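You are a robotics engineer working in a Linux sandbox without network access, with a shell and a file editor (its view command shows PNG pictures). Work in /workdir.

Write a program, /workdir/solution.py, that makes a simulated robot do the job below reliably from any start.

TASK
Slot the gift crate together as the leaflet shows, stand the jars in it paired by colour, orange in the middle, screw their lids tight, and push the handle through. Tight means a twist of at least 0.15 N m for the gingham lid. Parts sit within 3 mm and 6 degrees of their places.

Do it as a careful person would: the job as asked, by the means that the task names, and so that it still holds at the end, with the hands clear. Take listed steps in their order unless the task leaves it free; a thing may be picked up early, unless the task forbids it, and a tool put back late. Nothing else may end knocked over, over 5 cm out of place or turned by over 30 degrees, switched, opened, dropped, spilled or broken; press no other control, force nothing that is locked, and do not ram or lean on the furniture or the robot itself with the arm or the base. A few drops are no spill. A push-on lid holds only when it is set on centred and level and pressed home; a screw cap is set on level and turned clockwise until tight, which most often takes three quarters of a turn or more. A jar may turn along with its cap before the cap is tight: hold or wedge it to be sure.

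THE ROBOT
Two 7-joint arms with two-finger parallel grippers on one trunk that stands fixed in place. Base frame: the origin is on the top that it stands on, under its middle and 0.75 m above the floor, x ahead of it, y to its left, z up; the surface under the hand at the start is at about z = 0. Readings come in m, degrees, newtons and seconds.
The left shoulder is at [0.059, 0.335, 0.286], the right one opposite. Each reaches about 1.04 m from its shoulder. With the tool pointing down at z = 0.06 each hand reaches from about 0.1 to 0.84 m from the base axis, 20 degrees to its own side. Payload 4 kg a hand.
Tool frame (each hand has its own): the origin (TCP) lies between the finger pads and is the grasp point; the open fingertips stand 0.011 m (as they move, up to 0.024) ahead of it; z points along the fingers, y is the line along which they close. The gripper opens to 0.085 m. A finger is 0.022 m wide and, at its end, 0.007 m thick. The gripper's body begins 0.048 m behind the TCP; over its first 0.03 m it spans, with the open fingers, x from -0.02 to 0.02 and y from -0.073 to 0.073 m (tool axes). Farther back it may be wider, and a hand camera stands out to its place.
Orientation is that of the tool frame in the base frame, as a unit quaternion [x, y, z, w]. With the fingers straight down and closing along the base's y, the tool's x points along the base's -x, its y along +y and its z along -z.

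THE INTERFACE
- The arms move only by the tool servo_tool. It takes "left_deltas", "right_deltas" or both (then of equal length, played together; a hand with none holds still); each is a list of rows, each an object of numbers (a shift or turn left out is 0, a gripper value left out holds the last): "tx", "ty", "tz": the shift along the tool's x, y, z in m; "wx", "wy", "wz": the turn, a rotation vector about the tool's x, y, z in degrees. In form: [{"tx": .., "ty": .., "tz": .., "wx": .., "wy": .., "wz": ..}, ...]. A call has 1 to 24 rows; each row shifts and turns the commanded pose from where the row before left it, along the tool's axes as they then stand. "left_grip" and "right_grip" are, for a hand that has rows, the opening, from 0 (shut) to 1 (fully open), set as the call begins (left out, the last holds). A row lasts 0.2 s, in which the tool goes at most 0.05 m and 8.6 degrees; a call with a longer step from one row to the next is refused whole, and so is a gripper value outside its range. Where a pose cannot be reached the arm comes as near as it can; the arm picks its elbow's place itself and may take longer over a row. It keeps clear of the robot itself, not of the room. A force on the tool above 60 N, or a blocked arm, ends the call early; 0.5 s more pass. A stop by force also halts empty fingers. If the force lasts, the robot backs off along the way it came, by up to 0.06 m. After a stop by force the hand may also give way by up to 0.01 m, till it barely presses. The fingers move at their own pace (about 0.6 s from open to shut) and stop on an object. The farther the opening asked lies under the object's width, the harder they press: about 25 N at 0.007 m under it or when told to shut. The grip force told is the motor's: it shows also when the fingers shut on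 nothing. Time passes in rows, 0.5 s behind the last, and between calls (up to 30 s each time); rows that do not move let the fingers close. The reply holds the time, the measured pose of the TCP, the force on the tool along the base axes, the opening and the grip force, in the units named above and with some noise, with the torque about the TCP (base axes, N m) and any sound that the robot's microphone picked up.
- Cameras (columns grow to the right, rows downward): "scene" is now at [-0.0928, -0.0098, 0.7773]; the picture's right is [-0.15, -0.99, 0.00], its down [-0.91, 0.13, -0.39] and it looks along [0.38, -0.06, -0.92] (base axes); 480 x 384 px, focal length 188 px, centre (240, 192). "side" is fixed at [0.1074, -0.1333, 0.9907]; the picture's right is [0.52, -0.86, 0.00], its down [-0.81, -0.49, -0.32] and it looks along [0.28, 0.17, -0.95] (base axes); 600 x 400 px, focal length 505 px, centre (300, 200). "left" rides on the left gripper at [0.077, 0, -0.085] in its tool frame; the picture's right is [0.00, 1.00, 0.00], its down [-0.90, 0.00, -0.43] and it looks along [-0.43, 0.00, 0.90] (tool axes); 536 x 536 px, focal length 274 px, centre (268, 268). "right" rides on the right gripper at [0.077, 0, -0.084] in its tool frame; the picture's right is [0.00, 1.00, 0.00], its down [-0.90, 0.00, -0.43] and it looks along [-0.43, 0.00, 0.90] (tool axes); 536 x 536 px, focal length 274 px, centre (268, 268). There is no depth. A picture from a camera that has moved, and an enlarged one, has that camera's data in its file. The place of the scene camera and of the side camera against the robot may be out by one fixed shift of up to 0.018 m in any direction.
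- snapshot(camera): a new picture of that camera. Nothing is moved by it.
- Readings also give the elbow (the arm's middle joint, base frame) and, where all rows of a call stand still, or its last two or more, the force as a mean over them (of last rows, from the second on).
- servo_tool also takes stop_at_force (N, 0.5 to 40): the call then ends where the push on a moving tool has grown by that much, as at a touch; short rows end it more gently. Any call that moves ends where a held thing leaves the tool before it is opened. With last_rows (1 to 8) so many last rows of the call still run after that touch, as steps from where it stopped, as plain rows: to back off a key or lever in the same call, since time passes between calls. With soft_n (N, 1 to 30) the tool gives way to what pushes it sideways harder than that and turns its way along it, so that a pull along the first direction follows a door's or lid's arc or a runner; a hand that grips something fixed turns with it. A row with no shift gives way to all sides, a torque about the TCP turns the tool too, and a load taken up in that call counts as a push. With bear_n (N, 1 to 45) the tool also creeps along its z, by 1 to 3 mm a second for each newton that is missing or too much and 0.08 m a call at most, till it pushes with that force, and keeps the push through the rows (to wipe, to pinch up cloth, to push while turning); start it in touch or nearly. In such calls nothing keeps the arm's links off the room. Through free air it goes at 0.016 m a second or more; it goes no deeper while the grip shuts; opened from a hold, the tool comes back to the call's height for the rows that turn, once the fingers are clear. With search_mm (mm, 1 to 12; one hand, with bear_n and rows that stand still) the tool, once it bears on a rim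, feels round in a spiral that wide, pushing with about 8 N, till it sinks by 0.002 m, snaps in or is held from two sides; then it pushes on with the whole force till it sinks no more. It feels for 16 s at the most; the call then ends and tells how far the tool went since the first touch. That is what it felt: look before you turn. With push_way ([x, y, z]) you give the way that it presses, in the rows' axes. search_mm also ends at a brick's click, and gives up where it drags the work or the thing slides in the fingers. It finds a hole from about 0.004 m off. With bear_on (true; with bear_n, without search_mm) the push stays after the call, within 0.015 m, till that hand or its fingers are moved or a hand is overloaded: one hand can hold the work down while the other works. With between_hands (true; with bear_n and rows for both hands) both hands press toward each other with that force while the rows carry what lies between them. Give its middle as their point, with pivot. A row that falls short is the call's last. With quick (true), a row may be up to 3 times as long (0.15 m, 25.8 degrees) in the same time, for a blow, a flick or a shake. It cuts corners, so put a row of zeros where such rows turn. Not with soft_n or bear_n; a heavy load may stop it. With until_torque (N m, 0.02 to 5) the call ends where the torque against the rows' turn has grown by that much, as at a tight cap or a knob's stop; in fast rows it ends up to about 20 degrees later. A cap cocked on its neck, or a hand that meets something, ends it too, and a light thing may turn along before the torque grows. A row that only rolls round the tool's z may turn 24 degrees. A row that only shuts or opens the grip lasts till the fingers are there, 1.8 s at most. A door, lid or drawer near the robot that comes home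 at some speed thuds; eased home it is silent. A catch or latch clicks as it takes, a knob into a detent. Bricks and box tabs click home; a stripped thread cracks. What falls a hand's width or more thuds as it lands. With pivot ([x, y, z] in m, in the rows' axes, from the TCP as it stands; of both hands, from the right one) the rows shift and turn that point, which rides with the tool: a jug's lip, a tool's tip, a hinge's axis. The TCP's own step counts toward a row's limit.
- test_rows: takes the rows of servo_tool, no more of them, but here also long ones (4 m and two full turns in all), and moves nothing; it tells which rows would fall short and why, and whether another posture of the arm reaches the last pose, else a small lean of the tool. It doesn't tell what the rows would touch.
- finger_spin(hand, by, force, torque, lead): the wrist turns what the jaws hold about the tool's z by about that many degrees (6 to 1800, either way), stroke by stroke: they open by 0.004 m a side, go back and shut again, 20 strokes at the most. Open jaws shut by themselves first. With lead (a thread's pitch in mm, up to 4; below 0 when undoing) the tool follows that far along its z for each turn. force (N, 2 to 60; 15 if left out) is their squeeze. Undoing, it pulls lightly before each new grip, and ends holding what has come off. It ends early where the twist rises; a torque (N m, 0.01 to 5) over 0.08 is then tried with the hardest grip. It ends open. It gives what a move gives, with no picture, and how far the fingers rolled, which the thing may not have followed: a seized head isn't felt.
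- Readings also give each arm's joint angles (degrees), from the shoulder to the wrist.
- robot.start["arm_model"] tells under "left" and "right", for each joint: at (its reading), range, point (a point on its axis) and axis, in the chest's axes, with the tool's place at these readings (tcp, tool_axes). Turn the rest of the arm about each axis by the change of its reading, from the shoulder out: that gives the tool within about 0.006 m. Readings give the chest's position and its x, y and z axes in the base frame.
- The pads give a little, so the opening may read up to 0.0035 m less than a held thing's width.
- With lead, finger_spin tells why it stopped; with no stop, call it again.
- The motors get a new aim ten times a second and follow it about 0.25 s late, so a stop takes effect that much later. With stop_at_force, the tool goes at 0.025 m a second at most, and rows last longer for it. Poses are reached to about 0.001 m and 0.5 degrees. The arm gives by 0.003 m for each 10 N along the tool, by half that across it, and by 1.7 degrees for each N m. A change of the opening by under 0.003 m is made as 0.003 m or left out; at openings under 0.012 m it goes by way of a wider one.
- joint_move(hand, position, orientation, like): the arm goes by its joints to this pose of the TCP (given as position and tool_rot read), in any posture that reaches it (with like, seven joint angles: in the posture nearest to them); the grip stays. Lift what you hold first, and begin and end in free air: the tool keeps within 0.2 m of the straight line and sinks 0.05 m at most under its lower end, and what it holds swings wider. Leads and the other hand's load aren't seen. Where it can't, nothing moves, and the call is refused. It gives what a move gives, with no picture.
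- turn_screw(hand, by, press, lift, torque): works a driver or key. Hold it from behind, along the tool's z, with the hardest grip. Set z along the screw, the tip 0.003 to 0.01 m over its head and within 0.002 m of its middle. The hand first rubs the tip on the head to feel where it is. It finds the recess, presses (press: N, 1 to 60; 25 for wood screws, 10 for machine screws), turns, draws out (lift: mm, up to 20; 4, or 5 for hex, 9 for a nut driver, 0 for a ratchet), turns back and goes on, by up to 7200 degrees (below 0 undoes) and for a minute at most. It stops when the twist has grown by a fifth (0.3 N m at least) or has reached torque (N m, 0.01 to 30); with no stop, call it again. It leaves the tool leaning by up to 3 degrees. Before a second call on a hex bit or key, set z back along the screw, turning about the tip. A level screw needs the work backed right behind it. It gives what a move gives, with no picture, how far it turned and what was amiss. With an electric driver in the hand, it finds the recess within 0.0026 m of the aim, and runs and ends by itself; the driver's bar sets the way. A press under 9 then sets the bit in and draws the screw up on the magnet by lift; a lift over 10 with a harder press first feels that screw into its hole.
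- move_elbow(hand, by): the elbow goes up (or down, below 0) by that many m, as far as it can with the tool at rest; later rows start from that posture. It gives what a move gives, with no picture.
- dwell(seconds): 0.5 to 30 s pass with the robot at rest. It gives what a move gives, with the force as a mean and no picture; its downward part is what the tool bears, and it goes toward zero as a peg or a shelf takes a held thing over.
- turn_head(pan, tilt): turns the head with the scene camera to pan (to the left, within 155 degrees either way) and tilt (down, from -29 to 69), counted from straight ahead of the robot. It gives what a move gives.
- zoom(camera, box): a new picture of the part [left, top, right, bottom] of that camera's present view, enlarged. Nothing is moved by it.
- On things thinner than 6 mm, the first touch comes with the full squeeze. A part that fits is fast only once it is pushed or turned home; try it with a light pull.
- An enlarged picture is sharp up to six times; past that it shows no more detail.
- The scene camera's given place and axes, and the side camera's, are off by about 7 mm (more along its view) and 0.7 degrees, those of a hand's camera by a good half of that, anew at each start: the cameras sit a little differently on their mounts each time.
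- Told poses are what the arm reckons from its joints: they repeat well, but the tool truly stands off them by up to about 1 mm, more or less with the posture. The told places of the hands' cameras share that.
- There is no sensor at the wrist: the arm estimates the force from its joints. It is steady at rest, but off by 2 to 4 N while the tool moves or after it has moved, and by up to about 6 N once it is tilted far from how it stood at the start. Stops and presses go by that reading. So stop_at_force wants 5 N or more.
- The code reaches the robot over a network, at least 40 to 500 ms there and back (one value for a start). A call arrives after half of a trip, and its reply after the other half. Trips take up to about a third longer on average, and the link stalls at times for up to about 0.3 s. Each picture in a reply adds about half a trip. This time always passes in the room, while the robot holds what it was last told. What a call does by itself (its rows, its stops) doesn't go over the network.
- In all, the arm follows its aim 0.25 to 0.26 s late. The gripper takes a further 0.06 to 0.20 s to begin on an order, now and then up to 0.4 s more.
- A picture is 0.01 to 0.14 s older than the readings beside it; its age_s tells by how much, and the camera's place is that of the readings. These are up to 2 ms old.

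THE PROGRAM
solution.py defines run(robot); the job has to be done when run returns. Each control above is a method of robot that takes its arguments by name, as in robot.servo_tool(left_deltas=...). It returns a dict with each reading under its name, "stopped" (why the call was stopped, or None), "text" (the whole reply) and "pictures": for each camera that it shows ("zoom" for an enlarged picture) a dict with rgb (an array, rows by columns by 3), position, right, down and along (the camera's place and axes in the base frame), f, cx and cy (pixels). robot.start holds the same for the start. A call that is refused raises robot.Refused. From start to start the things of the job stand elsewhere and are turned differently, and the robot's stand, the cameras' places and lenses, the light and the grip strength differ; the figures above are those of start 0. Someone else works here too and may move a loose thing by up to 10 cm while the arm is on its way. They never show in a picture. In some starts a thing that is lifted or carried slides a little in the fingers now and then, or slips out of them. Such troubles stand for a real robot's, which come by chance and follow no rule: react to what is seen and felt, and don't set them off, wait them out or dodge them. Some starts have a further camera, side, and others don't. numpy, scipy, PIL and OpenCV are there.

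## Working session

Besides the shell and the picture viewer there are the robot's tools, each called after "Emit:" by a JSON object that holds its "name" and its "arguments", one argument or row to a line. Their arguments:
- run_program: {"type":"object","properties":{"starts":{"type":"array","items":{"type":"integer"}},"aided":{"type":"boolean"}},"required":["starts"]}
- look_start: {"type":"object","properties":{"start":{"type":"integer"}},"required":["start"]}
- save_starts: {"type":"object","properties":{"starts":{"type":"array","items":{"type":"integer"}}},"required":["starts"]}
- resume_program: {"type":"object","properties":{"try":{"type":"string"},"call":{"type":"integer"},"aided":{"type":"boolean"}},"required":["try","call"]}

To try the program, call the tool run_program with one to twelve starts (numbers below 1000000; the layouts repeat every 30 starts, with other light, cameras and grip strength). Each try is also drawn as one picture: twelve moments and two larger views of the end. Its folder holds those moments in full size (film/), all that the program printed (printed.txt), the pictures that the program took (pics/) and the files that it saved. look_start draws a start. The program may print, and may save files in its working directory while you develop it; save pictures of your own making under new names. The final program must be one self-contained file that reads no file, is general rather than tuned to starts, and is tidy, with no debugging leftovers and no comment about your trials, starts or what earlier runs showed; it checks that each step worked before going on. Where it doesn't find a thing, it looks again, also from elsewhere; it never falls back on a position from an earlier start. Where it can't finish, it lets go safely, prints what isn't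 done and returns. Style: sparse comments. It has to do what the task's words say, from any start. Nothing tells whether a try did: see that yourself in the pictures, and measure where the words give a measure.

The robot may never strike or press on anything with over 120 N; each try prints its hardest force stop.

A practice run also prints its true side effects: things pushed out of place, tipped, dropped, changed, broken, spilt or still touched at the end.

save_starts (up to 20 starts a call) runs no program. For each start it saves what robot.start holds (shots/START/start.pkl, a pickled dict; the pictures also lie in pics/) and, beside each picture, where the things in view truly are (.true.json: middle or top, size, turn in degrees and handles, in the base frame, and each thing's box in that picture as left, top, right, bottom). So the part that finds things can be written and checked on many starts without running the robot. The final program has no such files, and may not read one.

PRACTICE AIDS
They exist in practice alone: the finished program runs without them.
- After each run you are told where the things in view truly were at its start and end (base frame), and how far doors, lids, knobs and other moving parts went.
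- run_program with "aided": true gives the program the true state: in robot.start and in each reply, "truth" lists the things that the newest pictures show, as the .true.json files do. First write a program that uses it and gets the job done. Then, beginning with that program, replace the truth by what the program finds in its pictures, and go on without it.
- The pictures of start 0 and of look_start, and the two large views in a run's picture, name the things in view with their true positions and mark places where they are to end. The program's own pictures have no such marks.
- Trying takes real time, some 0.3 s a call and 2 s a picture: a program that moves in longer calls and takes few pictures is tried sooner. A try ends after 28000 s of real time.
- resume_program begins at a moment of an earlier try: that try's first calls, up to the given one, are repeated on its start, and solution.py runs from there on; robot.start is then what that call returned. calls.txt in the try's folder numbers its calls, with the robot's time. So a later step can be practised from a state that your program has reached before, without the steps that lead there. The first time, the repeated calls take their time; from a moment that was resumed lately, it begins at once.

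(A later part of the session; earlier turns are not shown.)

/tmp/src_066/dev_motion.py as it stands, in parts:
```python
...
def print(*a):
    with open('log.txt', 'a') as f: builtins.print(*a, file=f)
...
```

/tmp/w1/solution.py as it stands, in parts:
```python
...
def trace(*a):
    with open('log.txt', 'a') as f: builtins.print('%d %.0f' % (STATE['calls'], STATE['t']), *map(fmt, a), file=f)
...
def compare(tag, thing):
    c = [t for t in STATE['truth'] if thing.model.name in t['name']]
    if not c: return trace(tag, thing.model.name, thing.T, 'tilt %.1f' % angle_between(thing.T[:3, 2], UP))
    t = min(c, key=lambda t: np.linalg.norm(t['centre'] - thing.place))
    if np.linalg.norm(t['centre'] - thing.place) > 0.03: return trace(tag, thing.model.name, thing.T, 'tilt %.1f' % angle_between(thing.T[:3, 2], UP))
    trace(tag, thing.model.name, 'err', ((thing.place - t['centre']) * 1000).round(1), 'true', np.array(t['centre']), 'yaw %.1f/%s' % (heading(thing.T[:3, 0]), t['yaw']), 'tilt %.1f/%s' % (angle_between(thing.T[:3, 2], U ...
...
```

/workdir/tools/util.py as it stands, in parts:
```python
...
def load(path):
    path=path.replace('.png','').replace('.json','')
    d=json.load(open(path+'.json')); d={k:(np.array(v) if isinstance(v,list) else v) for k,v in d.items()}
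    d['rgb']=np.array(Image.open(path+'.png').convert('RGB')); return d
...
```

Emit:
{"name": "run_program", "arguments": {
  "starts": [182,183,184,185,186,187,188,189,190,191,192,193]
}}

```text
start 182: the program ran to its end; ended at 2078 s after 1106 calls; force stops 0; side effects: none; picture: runs/066_start182/film.png
truly, at the start (base frame, m): crate end middle [0.348, 0.22, 0.072], turned -90.0 degrees; crate side middle [0.515, 0.27, 0.028], turned -90.0 degrees; short divider middle [0.207, 0.137, 0.015], turned 98.0 degrees; crate end middle [0.292, 0.22, 0.072], turned -90.0 degrees; crate side middle [0.463, 0.27, 0.028], turned -90.0 degrees; short divider middle [0.455, -0.07, 0.024], turned -90.0 degrees; long divider middle [0.408, 0.27, 0.024], turned -90.0 degrees; little cherry jam jar middle [0.535, -0.19, 0.035], turned 116.0 degrees; little cherry jam jar middle [0.437, -0.25, 0.035], turned -90.0 degrees; little apricot jam jar middle [0.612, -0.32, 0.026], turned -132.0 degrees; little apricot jam jar middle [0.437, -0.33, 0.035], turned -90.0 degrees; little grape jam jar middle [0.513, -0.33, 0.035], turned -90.0 degrees; little grape jam jar middle [0.437, -0.17, 0.035], turned -90.0 degrees; crate handle middle [0.515, 0.0, 0.023], turned 0.0 degrees; gingham lid middle [0.361, -0.17, 0.015], turned -90.0 degrees; gingham lid middle [0.256, -0.157, 0.015], turned 28.0 degrees
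truly, at the end (base frame, m): crate end middle [0.342, 0.085, 0.073], turned 179.0 degrees; crate side middle [0.397, 0.0, 0.04], turned -91.0 degrees; short divider middle [0.341, 0.029, 0.036], turned 179.0 degrees; crate end middle [0.339, -0.083, 0.073], turned 179.0 degrees; crate side middle [0.284, 0.002, 0.04], turned -91.0 degrees; short divider middle [0.34, -0.027, 0.036], turned -2.0 degrees; long divider middle [0.34, 0.001, 0.036], turned -90.0 degrees; little cherry jam jar middle [0.313, 0.057, 0.047], turned 88.0 degrees; little cherry jam jar middle [0.371, 0.055, 0.047], turned -92.0 degrees; little apricot jam jar middle [0.368, 0.002, 0.047], turned -178.0 degrees; little apricot jam jar middle [0.313, 0.002, 0.047], turned -91.0 degrees; little grape jam jar middle [0.369, -0.055, 0.047], turned -1.0 degrees; little grape jam jar middle [0.31, -0.053, 0.047], turned -90.0 degrees; crate handle middle [0.34, 0.0, 0.12], turned -1.0 degrees; gingham lid middle [0.313, 0.002, 0.071], turned -16.0 degrees; gingham lid middle [0.371, 0.055, 0.071], turned -168.0 degrees
grape lid: the lid was set down for a new grip
The crate is packed.

start 183: the program ran to its end; ended at 1686 s after 978 calls; force stops 0; side effects: none; picture: runs/066_start183/film.png
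truly, at the start (base frame, m): crate end middle [0.348, 0.22, 0.072], turned -90.0 degrees; crate side middle [0.515, 0.27, 0.028], turned -90.0 degrees; short divider middle [0.227, 0.051, 0.015], turned -72.0 degrees; crate end middle [0.292, 0.22, 0.072], turned -90.0 degrees; crate side middle [0.463, 0.27, 0.028], turned -90.0 degrees; short divider middle [0.455, -0.07, 0.024], turned -90.0 degrees; long divider middle [0.408, 0.27, 0.024], turned -90.0 degrees; little cherry jam jar middle [0.522, -0.184, 0.035], turned 3.0 degrees; little cherry jam jar middle [0.437, -0.25, 0.035], turned -90.0 degrees; little apricot jam jar middle [0.507, -0.259, 0.035], turned 92.0 degrees; little apricot jam jar middle [0.437, -0.33, 0.035], turned -90.0 degrees; little grape jam jar middle [0.513, -0.33, 0.035], turned -90.0 degrees; little grape jam jar middle [0.437, -0.17, 0.035], turned -90.0 degrees; crate handle middle [0.515, 0.0, 0.023], turned 0.0 degrees; gingham lid middle [0.361, -0.17, 0.015], turned -90.0 degrees; gingham lid middle [0.207, -0.107, 0.006], turned 61.0 degrees
truly, at the end (base frame, m): crate end middle [0.338, -0.084, 0.073], turned -1.0 degrees; crate side middle [0.283, 0.0, 0.04], turned -91.0 degrees; short divider middle [0.34, 0.028, 0.036], turned -1.0 degrees; crate end middle [0.341, 0.083, 0.073], turned 179.0 degrees; crate side middle [0.396, -0.001, 0.04], turned -91.0 degrees; short divider middle [0.34, -0.028, 0.036], turned 178.0 degrees; long divider middle [0.34, 0.0, 0.036], turned 90.0 degrees; little cherry jam jar middle [0.311, 0.056, 0.047], turned -1.0 degrees; little cherry jam jar middle [0.369, 0.056, 0.047], turned -88.0 degrees; little apricot jam jar middle [0.367, 0.001, 0.047], turned 91.0 degrees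; little apricot jam jar middle [0.312, 0.002, 0.047], turned 179.0 degrees; little grape jam jar middle [0.368, -0.057, 0.047], turned -1.0 degrees; little grape jam jar middle [0.311, -0.056, 0.047], turned -89.0 degrees; crate handle middle [0.339, 0.0, 0.12], turned 1.0 degrees; gingham lid middle [0.367, 0.001, 0.071], turned 122.0 degrees; gingham lid middle [0.311, -0.056, 0.071], turned -59.0 degrees
apricot lid: the lid was not gripped
grape lid: the grape lid is not where it was
The crate is packed.

start 184: the program ran to its end; ended at 1567 s after 943 calls; force stops 0; side effects: none; picture: runs/066_start184/film.png
truly, at the start (base frame, m): crate end middle [0.348, 0.22, 0.072], turned -90.0 degrees; crate side middle [0.515, 0.27, 0.028], turned -90.0 degrees; short divider middle [0.455, 0.07, 0.024], turned -90.0 degrees; crate end middle [0.292, 0.22, 0.072], turned -90.0 degrees; crate side middle [0.463, 0.27, 0.028], turned -90.0 degrees; short divider middle [0.455, -0.07, 0.024], turned -90.0 degrees; long divider middle [0.408, 0.27, 0.024], turned -90.0 degrees; little cherry jam jar middle [0.513, -0.17, 0.035], turned -90.0 degrees; little cherry jam jar middle [0.437, -0.25, 0.035], turned -90.0 degrees; little apricot jam jar middle [0.533, -0.238, 0.035], turned -67.0 degrees; little apricot jam jar middle [0.437, -0.33, 0.035], turned -90.0 degrees; little grape jam jar middle [0.513, -0.33, 0.035], turned -90.0 degrees; little grape jam jar middle [0.437, -0.17, 0.035], turned -90.0 degrees; crate handle middle [0.515, 0.0, 0.023], turned 0.0 degrees; gingham lid middle [0.36, -0.155, 0.015], turned -143.0 degrees; gingham lid middle [0.196, -0.176, 0.006], turned 12.0 degrees
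truly, at the end (base frame, m): crate end middle [0.339, -0.084, 0.073], turned 180.0 degrees; crate side middle [0.396, -0.001, 0.04], turned -90.0 degrees; short divider middle [0.34, -0.028, 0.036], turned -1.0 degrees; crate end middle [0.34, 0.084, 0.073], turned 180.0 degrees; crate side middle [0.283, -0.001, 0.04], turned -90.0 degrees; short divider middle [0.341, 0.028, 0.036], turned -180.0 degrees; long divider middle [0.34, -0.001, 0.036], turned -90.0 degrees; little cherry jam jar middle [0.312, 0.056, 0.047], turned -90.0 degrees; little cherry jam jar middle [0.37, 0.056, 0.047], turned -89.0 degrees; little apricot jam jar middle [0.368, 0.001, 0.047], turned -88.0 degrees; little apricot jam jar middle [0.312, 0.001, 0.047], turned -90.0 degrees; little grape jam jar middle [0.368, -0.056, 0.047], turned 0.0 degrees; little grape jam jar middle [0.31, -0.056, 0.047], turned -90.0 degrees; crate handle middle [0.34, 0.0, 0.12], turned 0.0 degrees; gingham lid middle [0.368, -0.056, 0.071], turned 46.0 degrees; gingham lid middle [0.368, 0.001, 0.071], turned -27.0 degrees
The crate is packed.

start 185: the program ran to its end; ended at 1836 s after 964 calls; force stops 0; side effects: none; picture: runs/066_start185/film.png
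truly, at the start (base frame, m): crate end middle [0.348, 0.22, 0.072], turned -90.0 degrees; crate side middle [0.515, 0.27, 0.028], turned -90.0 degrees; short divider middle [0.417, 0.121, 0.024], turned 177.0 degrees; crate end middle [0.292, 0.22, 0.072], turned -90.0 degrees; crate side middle [0.463, 0.27, 0.028], turned -90.0 degrees; short divider middle [0.455, -0.07, 0.024], turned -90.0 degrees; long divider middle [0.408, 0.27, 0.024], turned -90.0 degrees; little cherry jam jar middle [0.514, -0.189, 0.035], turned 79.0 degrees; little cherry jam jar middle [0.437, -0.25, 0.035], turned -90.0 degrees; little apricot jam jar middle [0.513, -0.25, 0.035], turned -90.0 degrees; little apricot jam jar middle [0.437, -0.33, 0.035], turned -90.0 degrees; little grape jam jar middle [0.513, -0.33, 0.035], turned -90.0 degrees; little grape jam jar middle [0.437, -0.17, 0.035], turned -90.0 degrees; crate handle middle [0.515, 0.0, 0.023], turned 0.0 degrees; gingham lid middle [0.361, -0.17, 0.015], turned -90.0 degrees; gingham lid middle [0.276, -0.142, 0.015], turned -72.0 degrees
truly, at the end (base frame, m): crate end middle [0.339, -0.084, 0.073], turned -1.0 degrees; crate side middle [0.285, 0.001, 0.04], turned -91.0 degrees; short divider middle [0.34, -0.027, 0.036], turned 177.0 degrees; crate end middle [0.343, 0.084, 0.073], turned 179.0 degrees; crate side middle [0.397, -0.001, 0.04], turned -91.0 degrees; short divider middle [0.341, 0.029, 0.036], turned 179.0 degrees; long divider middle [0.341, 0.0, 0.036], turned -91.0 degrees; little cherry jam jar middle [0.313, 0.058, 0.047], turned 88.0 degrees; little cherry jam jar middle [0.371, 0.055, 0.047], turned -90.0 degrees; little apricot jam jar middle [0.369, 0.002, 0.047], turned -88.0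 degrees; little apricot jam jar middle [0.313, 0.003, 0.047], turned -92.0 degrees; little grape jam jar middle [0.369, -0.056, 0.047], turned -1.0 degrees; little grape jam jar middle [0.311, -0.054, 0.047], turned -90.0 degrees; crate handle middle [0.341, 0.0, 0.12], turned -1.0 degrees; gingham lid middle [0.313, 0.058, 0.071], turned 163.0 degrees; gingham lid middle [0.369, 0.002, 0.071], turned 168.0 degrees
grape lid: the lid was set down for a new grip
The crate is packed.

start 186: the program ran to its end; ended at 1793 s after 1020 calls; force stops 0; side effects: none; picture: runs/066_start186/film.png
truly, at the start (base frame, m): crate end middle [0.348, 0.22, 0.072], turned -90.0 degrees; crate side middle [0.515, 0.27, 0.028], turned -90.0 degrees; short divider middle [0.177, 0.142, 0.015], turned 21.0 degrees; crate end middle [0.292, 0.22, 0.072], turned -90.0 degrees; crate side middle [0.463, 0.27, 0.028], turned -90.0 degrees; short divider middle [0.385, -0.122, 0.024], turned 3.0 degrees; long divider middle [0.408, 0.27, 0.024], turned -90.0 degrees; little cherry jam jar middle [0.532, -0.198, 0.035], turned 91.0 degrees; little cherry jam jar middle [0.437, -0.25, 0.035], turned -90.0 degrees; little apricot jam jar middle [0.608, -0.316, 0.026], turned 179.0 degrees; little apricot jam jar middle [0.437, -0.33, 0.035], turned -90.0 degrees; little grape jam jar middle [0.513, -0.33, 0.035], turned -90.0 degrees; little grape jam jar middle [0.437, -0.17, 0.035], turned -90.0 degrees; crate handle middle [0.515, 0.0, 0.023], turned 0.0 degrees; gingham lid middle [0.361, -0.17, 0.015], turned -90.0 degrees; gingham lid middle [0.251, -0.176, 0.015], turned 83.0 degrees
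truly, at the end (base frame, m): crate end middle [0.339, -0.084, 0.073], turned 180.0 degrees; crate side middle [0.396, 0.0, 0.04], turned -90.0 degrees; short divider middle [0.34, -0.028, 0.036], turned 178.0 degrees; crate end middle [0.34, 0.084, 0.073], turned 180.0 degrees; crate side middle [0.283, 0.001, 0.04], turned -90.0 degrees; short divider middle [0.339, 0.028, 0.036], turned -1.0 degrees; long divider middle [0.339, 0.0, 0.036], turned -88.0 degrees; little cherry jam jar middle [0.311, 0.057, 0.047], turned 179.0 degrees; little cherry jam jar middle [0.369, 0.057, 0.047], turned 90.0 degrees; little apricot jam jar middle [0.367, 0.002, 0.047], turned 1.0 degrees; little apricot jam jar middle [0.311, 0.002, 0.047], turned 0.0 degrees; little grape jam jar middle [0.369, -0.057, 0.047], turned 1.0 degrees; little grape jam jar middle [0.311, -0.055, 0.047], turned -89.0 degrees; crate handle middle [0.34, 0.001, 0.12], turned -8.0 degrees; gingham lid middle [0.311, 0.002, 0.071], turned -15.0 degrees; gingham lid middle [0.311, 0.057, 0.071], turned 149.0 degrees
cherry jar: the cherry jar is not where it was
The crate is packed.

start 187: the program ran to its end; ended at 1775 s after 948 calls; force stops 0; side effects: none; picture: runs/066_start187/film.png
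truly, at the start (base frame, m): crate end middle [0.348, 0.22, 0.072], turned -90.0 degrees; crate side middle [0.515, 0.27, 0.028], turned -90.0 degrees; short divider middle [0.455, 0.07, 0.024], turned -90.0 degrees; crate end middle [0.292, 0.22, 0.072], turned -90.0 degrees; crate side middle [0.463, 0.27, 0.028], turned -90.0 degrees; short divider middle [0.455, -0.07, 0.024], turned -90.0 degrees; long divider middle [0.408, 0.27, 0.024], turned -90.0 degrees; little cherry jam jar middle [0.513, -0.162, 0.035], turned -33.0 degrees; little cherry jam jar middle [0.453, -0.226, 0.035], turned 0.0 degrees; little apricot jam jar middle [0.513, -0.25, 0.035], turned -90.0 degrees; little apricot jam jar middle [0.437, -0.33, 0.035], turned -90.0 degrees; little grape jam jar middle [0.577, -0.329, 0.03], turned -165.0 degrees; little grape jam jar middle [0.437, -0.17, 0.035], turned -90.0 degrees; crate handle middle [0.515, 0.0, 0.023], turned 0.0 degrees; gingham lid middle [0.361, -0.17, 0.015], turned -90.0 degrees; gingham lid middle [0.242, -0.194, 0.012], turned -113.0 degrees
truly, at the end (base frame, m): crate end middle [0.339, -0.084, 0.073], turned 179.0 degrees; crate side middle [0.283, 0.001, 0.04], turned -91.0 degrees; short divider middle [0.34, -0.027, 0.036], turned -2.0 degrees; crate end middle [0.341, 0.085, 0.073], turned 179.0 degrees; crate side middle [0.396, 0.0, 0.04], turned -91.0 degrees; short divider middle [0.34, 0.029, 0.036], turned 0.0 degrees; long divider middle [0.34, 0.001, 0.036], turned -90.0 degrees; little cherry jam jar middle [0.369, 0.056, 0.047], turned -90.0 degrees; little cherry jam jar middle [0.311, 0.058, 0.047], turned 0.0 degrees; little apricot jam jar middle [0.367, 0.002, 0.047], turned -88.0 degrees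; little apricot jam jar middle [0.312, 0.002, 0.047], turned 179.0 degrees; little grape jam jar middle [0.368, -0.056, 0.047], turned -90.0 degrees; little grape jam jar middle [0.311, -0.056, 0.047], turned -92.0 degrees; crate handle middle [0.34, -0.001, 0.12], turned 32.0 degrees; gingham lid middle [0.312, 0.002, 0.071], turned -1.0 degrees; gingham lid middle [0.368, -0.056, 0.071], turned 165.0 degrees
The crate is packed.

start 188: the program ran to its end; ended at 1575 s after 952 calls; force stops 0; side effects: none; picture: runs/066_start188/film.png
truly, at the start (base frame, m): crate end middle [0.348, 0.22, 0.072], turned -90.0 degrees; crate side middle [0.515, 0.27, 0.028], turned -90.0 degrees; short divider middle [0.481, 0.015, 0.024], turned -87.0 degrees; crate end middle [0.292, 0.22, 0.072], turned -90.0 degrees; crate side middle [0.463, 0.27, 0.028], turned -90.0 degrees; short divider middle [0.455, -0.07, 0.024], turned -90.0 degrees; long divider middle [0.408, 0.27, 0.024], turned -90.0 degrees; little cherry jam jar middle [0.524, -0.173, 0.035], turned 44.0 degrees; little cherry jam jar middle [0.437, -0.25, 0.035], turned -90.0 degrees; little apricot jam jar middle [0.513, -0.25, 0.035], turned -90.0 degrees; little apricot jam jar middle [0.437, -0.33, 0.035], turned -90.0 degrees; little grape jam jar middle [0.513, -0.33, 0.035], turned -90.0 degrees; little grape jam jar middle [0.437, -0.17, 0.035], turned -90.0 degrees; crate handle middle [0.515, 0.0, 0.023], turned 0.0 degrees; gingham lid middle [0.361, -0.17, 0.015], turned -90.0 degrees; gingham lid middle [0.202, -0.049, 0.006], turned -28.0 degrees
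truly, at the end (base frame, m): crate end middle [0.339, -0.085, 0.073], turned -1.0 degrees; crate side middle [0.284, 0.0, 0.04], turned -91.0 degrees; short divider middle [0.341, -0.028, 0.036], turned -3.0 degrees; crate end middle [0.342, 0.084, 0.073], turned 179.0 degrees; crate side middle [0.396, -0.002, 0.04], turned -91.0 degrees; short divider middle [0.34, 0.028, 0.036], turned 0.0 degrees; long divider middle [0.34, 0.0, 0.036], turned 90.0 degrees; little cherry jam jar middle [0.313, 0.056, 0.047], turned 0.0 degrees; little cherry jam jar middle [0.371, 0.056, 0.047], turned -88.0 degrees; little apricot jam jar middle [0.368, 0.002, 0.047], turned 2.0 degrees; little apricot jam jar middle [0.313, 0.002, 0.047], turned -92.0 degrees; little grape jam jar middle [0.369, -0.057, 0.047], turned -1.0 degrees; little grape jam jar middle [0.312, -0.055, 0.047], turned -90.0 degrees; crate handle middle [0.341, 0.0, 0.12], turned 4.0 degrees; gingham lid middle [0.368, 0.002, 0.071], turned 108.0 degrees; gingham lid middle [0.371, 0.056, 0.071], turned -74.0 degrees
The crate is packed.

start 189: the program ran to its end; ended at 2077 s after 1031 calls; force stops 0; side effects: none; picture: runs/066_start189/film.png
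truly, at the start (base frame, m): crate end middle [0.348, 0.22, 0.072], turned -90.0 degrees; crate side middle [0.515, 0.27, 0.028], turned -90.0 degrees; short divider middle [0.243, 0.156, 0.015], turned -90.0 degrees; crate end middle [0.292, 0.22, 0.072], turned -90.0 degrees; crate side middle [0.463, 0.27, 0.028], turned -90.0 degrees; short divider middle [0.455, -0.07, 0.024], turned -90.0 degrees; long divider middle [0.408, 0.27, 0.024], turned -90.0 degrees; little cherry jam jar middle [0.504, -0.176, 0.035], turned -36.0 degrees; little cherry jam jar middle [0.437, -0.25, 0.035], turned -90.0 degrees; little apricot jam jar middle [0.513, -0.25, 0.035], turned -90.0 degrees; little apricot jam jar middle [0.437, -0.33, 0.035], turned -90.0 degrees; little grape jam jar middle [0.513, -0.33, 0.035], turned -90.0 degrees; little grape jam jar middle [0.437, -0.17, 0.035], turned -90.0 degrees; crate handle middle [0.515, 0.0, 0.023], turned 0.0 degrees; gingham lid middle [0.361, -0.17, 0.015], turned -90.0 degrees; gingham lid middle [0.262, -0.172, 0.015], turned -3.0 degrees
truly, at the end (base frame, m): crate end middle [0.339, -0.084, 0.073], turned 179.0 degrees; crate side middle [0.285, 0.002, 0.04], turned -91.0 degrees; short divider middle [0.342, 0.028, 0.036], turned -1.0 degrees; crate end middle [0.343, 0.084, 0.073], turned 179.0 degrees; crate side middle [0.397, -0.001, 0.04], turned -91.0 degrees; short divider middle [0.341, -0.028, 0.036], turned 178.0 degrees; long divider middle [0.341, 0.001, 0.036], turned -90.0 degrees; little cherry jam jar middle [0.371, 0.056, 0.047], turned -90.0 degrees; little cherry jam jar middle [0.313, 0.057, 0.047], turned -91.0 degrees; little apricot jam jar middle [0.368, 0.001, 0.047], turned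 -89.0 degrees; little apricot jam jar middle [0.314, 0.002, 0.047], turned 178.0 degrees; little grape jam jar middle [0.369, -0.057, 0.047], turned -1.0 degrees; little grape jam jar middle [0.311, -0.055, 0.047], turned -90.0 degrees; crate handle middle [0.341, 0.0, 0.12], turned -1.0 degrees; gingham lid middle [0.369, -0.057, 0.071], turned 59.0 degrees; gingham lid middle [0.368, 0.001, 0.071], turned 48.0 degrees
grape lid: the right arm was stopped: stopped in row 8 (right hand): the held thing left the tool; the commanded pose is now the measured one
The crate is packed.

start 190: the program ran to its end; ended at 1661 s after 953 calls; force stops 0; side effects: none; picture: runs/066_start190/film.png
truly, at the start (base frame, m): crate end middle [0.348, 0.22, 0.072], turned -90.0 degrees; crate side middle [0.515, 0.27, 0.028], turned -90.0 degrees; short divider middle [0.455, 0.07, 0.024], turned -90.0 degrees; crate end middle [0.292, 0.22, 0.072], turned -90.0 degrees; crate side middle [0.463, 0.27, 0.028], turned -90.0 degrees; short divider middle [0.455, -0.07, 0.024], turned -90.0 degrees; long divider middle [0.381, 0.276, 0.024], turned -86.0 degrees; little cherry jam jar middle [0.506, -0.143, 0.035], turned 24.0 degrees; little cherry jam jar middle [0.437, -0.25, 0.035], turned -90.0 degrees; little apricot jam jar middle [0.535, -0.24, 0.035], turned 90.0 degrees; little apricot jam jar middle [0.437, -0.33, 0.035], turned -90.0 degrees; little grape jam jar middle [0.513, -0.33, 0.035], turned -90.0 degrees; little grape jam jar middle [0.437, -0.17, 0.035], turned -90.0 degrees; crate handle middle [0.515, 0.0, 0.023], turned 0.0 degrees; gingham lid middle [0.361, -0.17, 0.015], turned -90.0 degrees; gingham lid middle [0.189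, -0.181, 0.006], turned -18.0 degrees
truly, at the end (base frame, m): crate end middle [0.34, 0.083, 0.073], turned -180.0 degrees; crate side middle [0.283, -0.001, 0.04], turned -91.0 degrees; short divider middle [0.339, 0.028, 0.036], turned 0.0 degrees; crate end middle [0.338, -0.085, 0.073], turned 180.0 degrees; crate side middle [0.395, -0.001, 0.04], turned -91.0 degrees; short divider middle [0.339, -0.028, 0.036], turned 177.0 degrees; long divider middle [0.339, 0.0, 0.036], turned -89.0 degrees; little cherry jam jar middle [0.311, 0.055, 0.047], turned -1.0 degrees; little cherry jam jar middle [0.369, 0.056, 0.047], turned -89.0 degrees; little apricot jam jar middle [0.367, 0.001, 0.047], turned 91.0 degrees; little apricot jam jar middle [0.311, 0.001, 0.047], turned -2.0 degrees; little grape jam jar middle [0.31, -0.056, 0.047], turned -89.0 degrees; little grape jam jar middle [0.368, -0.057, 0.047], turned 179.0 degrees; crate handle middle [0.338, -0.001, 0.12], turned -1.0 degrees; gingham lid middle [0.368, -0.057, 0.071], turned -120.0 degrees; gingham lid middle [0.311, 0.001, 0.071], turned 149.0 degrees
The crate is packed.

start 191: the program ran to its end; ended at 2217 s after 1164 calls; force stops 0; side effects: none; picture: runs/066_start191/film.png
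truly, at the start (base frame, m): crate end middle [0.348, 0.22, 0.072], turned -90.0 degrees; crate side middle [0.515, 0.27, 0.028], turned -90.0 degrees; short divider middle [0.455, 0.07, 0.024], turned -90.0 degrees; crate end middle [0.292, 0.22, 0.072], turned -90.0 degrees; crate side middle [0.463, 0.27, 0.028], turned -90.0 degrees; short divider middle [0.455, -0.07, 0.024], turned -90.0 degrees; long divider middle [0.318, 0.328, 0.024], turned -179.0 degrees; little cherry jam jar middle [0.512, -0.145, 0.035], turned -105.0 degrees; little cherry jam jar middle [0.434, -0.234, 0.035], turned 71.0 degrees; little apricot jam jar middle [0.518, -0.214, 0.035], turned 13.0 degrees; little apricot jam jar middle [0.437, -0.33, 0.035], turned -90.0 degrees; little grape jam jar middle [0.513, -0.33, 0.035], turned -90.0 degrees; little grape jam jar middle [0.437, -0.17, 0.035], turned -90.0 degrees; crate handle middle [0.515, 0.0, 0.023], turned 0.0 degrees; gingham lid middle [0.361, -0.17, 0.015], turned -90.0 degrees; gingham lid middle [0.238, -0.185, 0.011], turned -57.0 degrees
truly, at the end (base frame, m): crate end middle [0.341, 0.084, 0.073], turned 179.0 degrees; crate side middle [0.283, 0.001, 0.04], turned -91.0 degrees; short divider middle [0.34, 0.029, 0.036], turned -177.0 degrees; crate end middle [0.338, -0.084, 0.073], turned 179.0 degrees; crate side middle [0.396, -0.001, 0.04], turned -91.0 degrees; short divider middle [0.339, -0.027, 0.036], turned 1.0 degrees; long divider middle [0.34, 0.001, 0.036], turned 90.0 degrees; little cherry jam jar middle [0.312, 0.056, 0.047], turned -90.0 degrees; little cherry jam jar middle [0.369, 0.057, 0.047], turned -179.0 degrees; little apricot jam jar middle [0.368, 0.005, 0.047], turned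 -87.0 degrees; little apricot jam jar middle [0.311, 0.0, 0.047], turned 0.0 degrees; little grape jam jar middle [0.406, 0.157, 0.035], turned -121.0 degrees; little grape jam jar middle [0.31, -0.057, 0.047], turned -90.0 degrees; crate handle middle [0.515, 0.0, 0.023], turned 0.0 degrees; gingham lid middle [0.368, 0.005, 0.071], turned -176.0 degrees; gingham lid middle [0.366, -0.047, 0.047], turned 74.0 degrees
cherry lid: the right arm was stopped: out of reach
grape lid: the lid catches
grape lid: the lid catches
grape lid: the grape lid is not in its place
grape lid: the grape lid is not where it was
grape lid: the grape lid is not where it was
grape lid: the lid catches
grape lid: the lid catches
grape lid: the lid catches
grape lid: the grape lid is not where it was
grape lid: the grape lid is out of reach
grape lid: the left arm was stopped: out of reach
grape lid: the grape lid is not in its place
grape lid: the grape lid is not where it was
Stopped: the grape lid would not go in
Not done: grape lid, grape lid, handle

start 192: the program ran to its end; ended at 2095 s after 1045 calls; force stops 0; side effects: none; picture: runs/066_start192/film.png
truly, at the start (base frame, m): crate end middle [0.348, 0.22, 0.072], turned -90.0 degrees; crate side middle [0.515, 0.27, 0.028], turned -90.0 degrees; short divider middle [0.455, 0.07, 0.024], turned -90.0 degrees; crate end middle [0.292, 0.22, 0.072], turned -90.0 degrees; crate side middle [0.463, 0.27, 0.028], turned -90.0 degrees; short divider middle [0.568, -0.074, 0.004], turned -92.0 degrees; long divider middle [0.408, 0.27, 0.024], turned -90.0 degrees; little cherry jam jar middle [0.513, -0.17, 0.035], turned -90.0 degrees; little cherry jam jar middle [0.427, -0.261, 0.035], turned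 131.0 degrees; little apricot jam jar middle [0.505, -0.234, 0.035], turned -91.0 degrees; little apricot jam jar middle [0.437, -0.33, 0.035], turned -90.0 degrees; little grape jam jar middle [0.513, -0.33, 0.035], turned -90.0 degrees; little grape jam jar middle [0.439, -0.184, 0.035], turned 95.0 degrees; crate handle middle [0.515, 0.0, 0.023], turned 0.0 degrees; gingham lid middle [0.361, -0.17, 0.015], turned -90.0 degrees; gingham lid middle [0.18, -0.108, 0.006], turned 108.0 degrees
truly, at the end (base frame, m): crate end middle [0.338, -0.084, 0.073], turned -1.0 degrees; crate side middle [0.396, -0.001, 0.04], turned -91.0 degrees; short divider middle [0.34, -0.028, 0.036], turned -3.0 degrees; crate end middle [0.342, 0.084, 0.073], turned 179.0 degrees; crate side middle [0.284, 0.001, 0.04], turned -91.0 degrees; short divider middle [0.34, 0.028, 0.036], turned -1.0 degrees; long divider middle [0.34, 0.0, 0.036], turned -90.0 degrees; little cherry jam jar middle [0.312, 0.055, 0.047], turned -1.0 degrees; little cherry jam jar middle [0.37, 0.054, 0.047], turned 90.0 degrees; little apricot jam jar middle [0.311, 0.002, 0.047], turned 177.0 degrees; little apricot jam jar middle [0.367, 0.0, 0.047], turned -178.0 degrees; little grape jam jar middle [0.367, -0.057, 0.047], turned 0.0 degrees; little grape jam jar middle [0.311, -0.055, 0.047], turned -179.0 degrees; crate handle middle [0.34, -0.001, 0.12], turned 26.0 degrees; gingham lid middle [0.367, 0.0, 0.071], turned 50.0 degrees; gingham lid middle [0.312, 0.055, 0.071], turned -124.0 degrees
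grape jar: the jar was not gripped
grape jar: the right arm was stopped: stopped in row 5 (right hand): the held thing left the tool; the commanded pose is now the measured one
The crate is packed.

start 193: the program ran to its end; ended at 1723 s after 989 calls; force stops 0; side effects: none; picture: runs/066_start193/film.png
truly, at the start (base frame, m): crate end middle [0.348, 0.22, 0.072], turned -90.0 degrees; crate side middle [0.515, 0.27, 0.028], turned -90.0 degrees; short divider middle [0.489, 0.098, 0.013], turned 74.0 degrees; crate end middle [0.292, 0.22, 0.072], turned -90.0 degrees; crate side middle [0.463, 0.27, 0.028], turned -90.0 degrees; short divider middle [0.566, -0.028, 0.004], turned -89.0 degrees; long divider middle [0.408, 0.27, 0.024], turned -90.0 degrees; little cherry jam jar middle [0.531, -0.182, 0.035], turned 145.0 degrees; little cherry jam jar middle [0.437, -0.25, 0.035], turned -90.0 degrees; little apricot jam jar middle [0.513, -0.25, 0.035], turned -90.0 degrees; little apricot jam jar middle [0.437, -0.33, 0.035], turned -90.0 degrees; little grape jam jar middle [0.616, -0.339, 0.026], turned -100.0 degrees; little grape jam jar middle [0.437, -0.17, 0.035], turned -90.0 degrees; crate handle middle [0.515, 0.0, 0.023], turned 0.0 degrees; gingham lid middle [0.361, -0.17, 0.015], turned -90.0 degrees; gingham lid middle [0.244, -0.169, 0.013], turned 164.0 degrees
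truly, at the end (base frame, m): crate end middle [0.341, 0.084, 0.073], turned 180.0 degrees; crate side middle [0.284, 0.0, 0.04], turned -90.0 degrees; short divider middle [0.34, -0.028, 0.036], turned 178.0 degrees; crate end middle [0.34, -0.084, 0.073], turned 180.0 degrees; crate side middle [0.396, 0.0, 0.04], turned -90.0 degrees; short divider middle [0.34, 0.028, 0.036], turned 0.0 degrees; long divider middle [0.34, 0.0, 0.036], turned -89.0 degrees; little cherry jam jar middle [0.313, 0.056, 0.047], turned -179.0 degrees; little cherry jam jar middle [0.369, 0.057, 0.047], turned -90.0 degrees; little apricot jam jar middle [0.368, 0.001, 0.047], turned -88.0 degrees; little apricot jam jar middle [0.313, 0.001, 0.047], turned 89.0 degrees; little grape jam jar middle [0.369, -0.056, 0.047], turned 1.0 degrees; little grape jam jar middle [0.311, -0.056, 0.047], turned -88.0 degrees; crate handle middle [0.34, 0.0, 0.12], turned 0.0 degrees; gingham lid middle [0.368, 0.001, 0.071], turned 151.0 degrees; gingham lid middle [0.311, -0.056, 0.071], turned -103.0 degrees
The crate is packed.
```

```bash
cd /workdir && python3 - <<'EOF'
from PIL import Image, ImageDraw
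import glob,json,numpy as np
fs=sorted(glob.glob('runs/066_start191/pics/*_*.png'),key=lambda f:int(f.split('/')[-1].split('_')[0]))
print(len(fs), fs[-1])
for f in fs[-150:]:
    d=json.load(open(f[:-3]+'json')); print(f.split('/')[-1][:-4],np.round(np.array(d['position'])*1000).astype(int).tolist(),end=' | ')
EOF
grep -c "dbg\|trace(\|compare(" solution.py; grep -n "dbg\|trace(\|compare(" solution.py
```

```text
328 runs/066_start191/pics/1225_right.png
764_right [366, 53, 174] | 768_right [366, 53, 232] | 770_right [291, 75, 226] | 775_right [367, 51, 181] | 781_right [367, 51, 180] | 786_right [368, 52, 179] | 791_right [309, 77, 178] | 793_right [318, 76, 178] | 795_right [327, 75, 178] | 799_right [336, 72, 178] | 803_right [298, 76, 178] | 805_right [300, 76, 178] | 808_right [301, 75, 222] | 815_left [242, -221, 206] | 819_left [258, -199, 195] | 828_left [294, -77, 270] | 830_left [434, -82, 270] | 832_left [364, -124, 269] | 834_left [363, -123, 215] | 837_left [361, -136, 180] | 840_left [359, -130, 184] | 846_right [295, 118, 337] | 849_left [305, -67, 281] | 851_left [288, -7, 264] | 855_left [370, 40, 265] | 857_left [371, 40, 209] | 860_left [371, 37, 202] | 866_left [370, 169, 324] | 868_left [448, 190, 324] | 874_left [358, -124, 338] | 877_right [321, -30, 286] | 879_right [391, -13, 286] | 881_right [409, -82, 284] | 883_right [419, -188, 250] | 885_right [501, -15, 249] | 887_right [324, 79, 250] | 889_right [226, -88, 250] | 892_right [470, -176, 212] | 896_right [508, -262, 182] | 905_right [441, -34, 271] | 907_right [308, 6, 272] | 909_right [386, 29, 272] | 911_right [386, 28, 216] | 914_right [386, 17, 179] | 918_right [386, 17, 240] | 920_right [357, -52, 270] | 922_right [372, -52, 271] | 927_right [419, 97, 337] | 930_right [386, -88, 263] |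 935_right [456, 42, 336] | 937_right [351, -9, 284] | 940_right [412, -46, 284] | 942_right [376, -108, 284] | 944_right [382, -200, 250] | 946_right [506, -54, 250] | 948_right [358, 83, 250] | 950_right [222, -52, 250] | 953_right [330, -45, 263] | 959_right [462, -22, 337] | 962_right [315, -50, 285] | 964_right [351, 12, 285] | 966_right [414, -25, 285] | 968_right [455, -148, 250] | 971_right [481, 43, 251] | 973_right [285, 81, 250] | 975_right [240, -106, 251] | 978_left [288, 14, 284] | 980_left [324, -48, 284] | 982_left [387, -12, 284] | 984_left [584, 54, 343] | 986_left [500, 248, 349] | 988_left [418, 188, 337] | 990_left [416, 269, 349] | 993_right [584, -53, 342] | 995_right [499, -247, 348] | 997_right [419, -186, 336] | 999_right [415, -267, 348] | 1004_left [446, 232, 257] | 1007_left [378, 232, 230] | 1017_left [442, -32, 270] | 1020_left [308, 7, 268] | 1023_left [388, 30, 269] | 1025_left [388, 30, 214] | 1028_left [391, 31, 216] | 1034_right [434, -81, 337] | 1037_left [444, -34, 269] | 1040_left [309, 7, 270] | 1043_left [390, 29, 269] | 1046_left [391, 30, 214] | 1049_left [392, 34, 214] | 1055_right [382, -117, 339] | 1058_left [442, -34, 269] | 1061_left [310, 6, 271] | 1064_left [389, 28, 270] | 1066_left [388, 28, 216] | 1069_left [392, 33, 217] | 1075_left [370, 169, 325] | 1077_left [450, 191, 324] | 1084_left [229, 63, 337] | 1087_right [321, -31, 286] | 1089_right [392, -12, 286] | 1091_right [410, -82, 285] | 1093_right [419, -188, 251] | 1096_right [501, -14, 251] | 1098_right [324, 79, 251] | 1100_right [227, -86, 250] | 1104_left [472, 288, 249] | 1110_left [214, 0, 337] | 1112_left [429, 218, 284] | 1114_left [491, 254, 284] | 1116_left [455, 316, 284] | 1118_left [383, 396, 251] | 1120_left [566, 338, 250] | 1122_left [514, 144, 250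] | 1124_left [325, 186, 251] | 1127_right [325, 49, 284] | 1129_right [389, 12, 284] | 1131_right [352, -51, 284] | 1134_left [556, 135, 342] | 1136_left [500, 252, 348] | 1139_left [432, 322, 337] | 1141_left [472, 269, 349] | 1143_left [350, 174, 328] | 1146_right [555, -136, 343] | 1148_right [502, -254, 349] | 1150_right [433, -325, 337] | 1152_right [471, -272, 349] | 1154_right [351, -176, 327] | 1156_right [220, -44, 338] | 1158_right [339, -32, 285] | 1160_right [412, -39, 285] | 1162_right [405, -110, 285] | 1164_right [405, -209, 251] | 1166_right [512, -51, 250] | 1168_right [351, 70, 250] | 1170_right [230, -80, 251] | 1174_left [126, 448, 292] | 1184_left [216, -22, 337] | 1189_right [417, 189, 257] | 1192_right [389, 216, 237] | 1200_right [441, -33, 272] | 1202_right [318, 16, 269] | 1204_right [399, 24, 271] | 1206_right [400, 24, 215] | 1209_right [399, 20, 178] | 1213_right [400, 20, 238] | 1215_right [359, -42, 270] | 1217_right [372, -46, 270] | 1222_right [242, 81, 338] | 1225_right [342, -21, 263] | 1
101:    cosine = (np.trace(A[:3, :3].T @ B[:3, :3]) - 1) / 2
```

View /workdir/runs/066_start191/film.png

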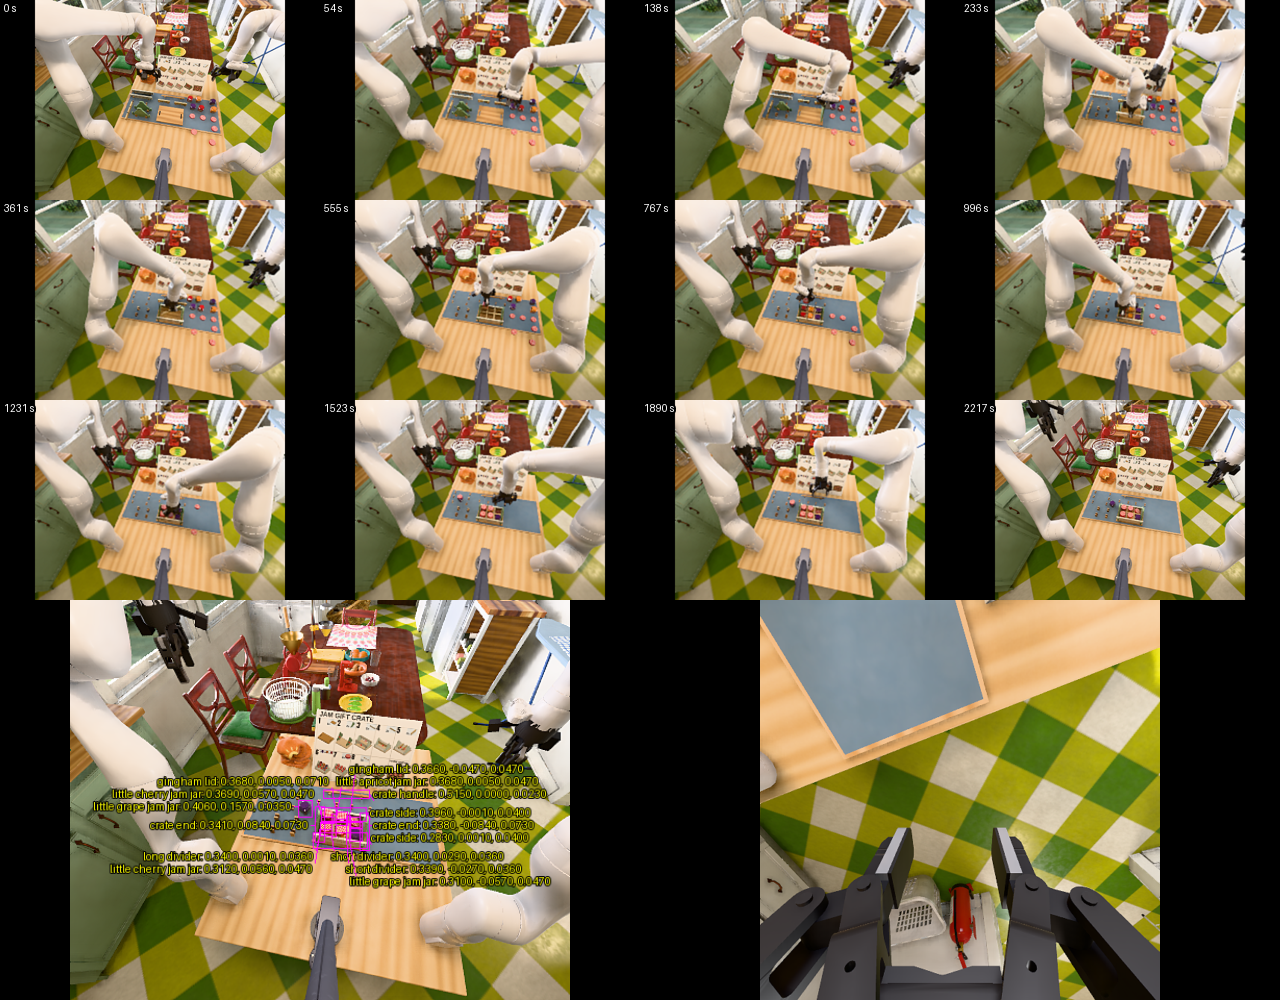

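```bash
cd /workdir; ls runs | tail -15; cmp solution.py /tmp/solution_066.py && echo same; cat runs/066_start191/printed.txt | head -50; ls runs/066_start191/pics | sed -n '1,5p'; ls runs/066_start191/pics | wc -l
```

```text
063_start173
064_start173
065_start173
066_start182
066_start183
066_start184
066_start185
066_start186
066_start187
066_start188
066_start189
066_start190
066_start191
066_start192
066_start193
same
cherry lid: the right arm was stopped: out of reach
grape lid: the lid catches
grape lid: the lid catches
grape lid: the grape lid is not in its place
grape lid: the grape lid is not where it was
grape lid: the grape lid is not where it was
grape lid: the lid catches
grape lid: the lid catches
grape lid: the lid catches
grape lid: the grape lid is not where it was
grape lid: the grape lid is out of reach
grape lid: the left arm was stopped: out of reach
grape lid: the grape lid is not in its place
grape lid: the grape lid is not where it was
Stopped: the grape lid would not go in
Not done: grape lid, grape lid, handle
000_left.json
000_left.png
000_right.json
000_right.png
000_scene.json
656
```

```bash
cd /workdir; grep -n "def set_lid" -A95 src/f_job.py | head -330
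```

```text
114:    def set_lid(self):
115-        """Feel for the neck from just above it. A lid that rests on the rim tips in the fingers, away from it."""
116-        arm, aim, lowest = self.arm, np.zeros(3), 4.5
117-        round_about = iter([*ring(1.6, 0, 6)[[1, 4, 2, 5, 0, 3]], *ring(3.1, 0, 8)])
118-        self.find_neck()
119-        path, high = self.descend(0, 0)
120-        for _ in range(14):
121-            seen = self.job.check_grip(arm, arm.look(free=False))
122-            lean = self.room.frame[:3, :3].T @ self.part.T[:3, 2] * [1, 1, 0]
123-            tilt = angle_between(self.part.T[:3, 2], UP)
124-            if tilt < 3.5 and high < 1.5 and (seen or high < 0.9):
125-                return high
126-            if tilt < 3.5 and high < lowest - 0.3:
127-                lowest, high = high, self.press(moved(arm.stance, -UP * (high + 2.5) * MM))
128-                continue
129-            aim, lowest = next(round_about) if tilt < 3.5 else aim - 1.6 * unit(lean), 4.5
130-            pair = [self.part, self.step.under.thing]
131-            if high > 7.5 or tilt > 16 or self.job.clearance(arm, self.stance(*aim), but=pair) < 0.3 * MM:
132-                break
133-            arm.move(moved(arm.stance, UP * (9 - high) * MM), *[self.stance(*aim + 9 * UP)] * 2, step=0.004)
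134-            high = self.press(self.stance(*aim - 2.5 * UP))
135-        self.give_up(path)
136-        raise Trouble('the lid catches')
137-
138-
139-class Strokes:
140-    """A hand that turns a lid on its jar, stroke by stroke between two yaws, and follows the lid by its checks."""
141-
142-    def __init__(self, room, arm, step, low, high):
143-        self.room, self.arm, self.step, self.lid, self.low, self.high = room, arm, step, step.thing, low, high
144-
145-    def above(self, yaw, rise):
146-        return np.r_[self.lid.place + UP * (tip_reach(LID_WIDTH) + rise), yaw, 0, 0]
147-
148-    def rise(self, angle):
149-        """How the lid moves along the thread when it turns anticlockwise by an angle."""
150-        turned = self.step.turned
151-        return UP * LEAD / 360 * (min(turned, THREAD) - min(turned - angle, THREAD)) * (self.step.eased is None)
152-
153-    def follow(self, expected):
154-        """See how far the lid has turned."""
155-        view, near = self.arm.look(free=False), self.room.nearby(LID, self.lid.T, [self.lid])
156-        angle = weave(view, self.lid.T @ pose(R=rot('z', expected)), near)
157-        if angle is None or not -3.5 * MM < self.arm.opening - LID_WIDTH < 2 * MM:
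158-            raise Trouble('the lid is not between the fingers')
159-        went = expected + angle
160-        self.lid.seat = shifted(self.lid.seat, self.rise(went), rot('z', went))
161-        self.lid.T, self.step.turned = self.room.frame @ self.lid.seat, self.step.turned - went
162-        if self.step.eased is not None:
163-            self.step.eased += went
164-        return went
165-
166-    def take_hold(self, yaw):
167-        self.arm.move(self.above(yaw, 0.045), self.above(yaw, 0.02), step=0.02, opening=LID_WIDTH + 0.009)
168-        if self.arm.feel(self.above(yaw, 0)) and self.arm.tool[2, 3] > self.above(yaw, 1 * MM)[2]:
169-            raise Trouble('the fingers do not get round the lid')
170-        self.arm.shut()
171-
172-    def leave(self):
173-        self.arm.let_go(LID_RELEASE)
174-        self.arm.move(*[self.arm.backed(0.045)] * 3, step=0.02)
175-
176-    def stroke(self, by):
177-        """Turn anticlockwise by so many degrees at most. Returns how far the fingers and the lid went."""
178-        arm = self.arm
179-        first, last = (self.low, self.high) if by > 0 else (self.high, self.low)
180-        if abs(last - arm.stance[3]) < min(abs(by), 6):
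181-            arm.let_go(LID_RELEASE)
182-            arm.move(*[np.r_[arm.stance[:3], first, 0, 0]] * 2)
183-            arm.shut()
184-        by = np.sign(by) * min(abs(by), abs(last - arm.stance[3]))
185-        arm.move(*[arm.stance + np.r_[self.rise(by), by, 0, 0]] * 3, turn=5)
186-        went = self.follow(by / 2)
187-        trace('stroke', by, went, self.step.turned, arm.opening, 'twist', arm.twist); compare('stroke', self.lid)  # dbg
188-        return by, went
189-
190-    def turn(self, by):
191-        for _ in range(12):
192-            by -= self.stroke(by)[1]
193-            if abs(by) < 2:
194-                return
195-
196-    def twist(self):
197-        """The twist on the lid, measured as what the reading loses when the fingers open."""
198-        holding = self.arm.twist
199-        self.arm.let_go(LID_RELEASE)
200-        twist = holding - self.arm.twist
201-        trace('twist', twist)  # dbg
202-        self.arm.shut()
203-        return twist
204-
205-    def screw(self):
206-        """Turn clockwise, near the end in short turns, till the twist is well over what counts as tight."""
207-        step, lag, twists = self.step, 0.0, [0.0]
208-        for _ in range(45):
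209-            rolled, went = self.stroke(-7 if lag else -max(THREAD + 19 - step.turned, 7))
```

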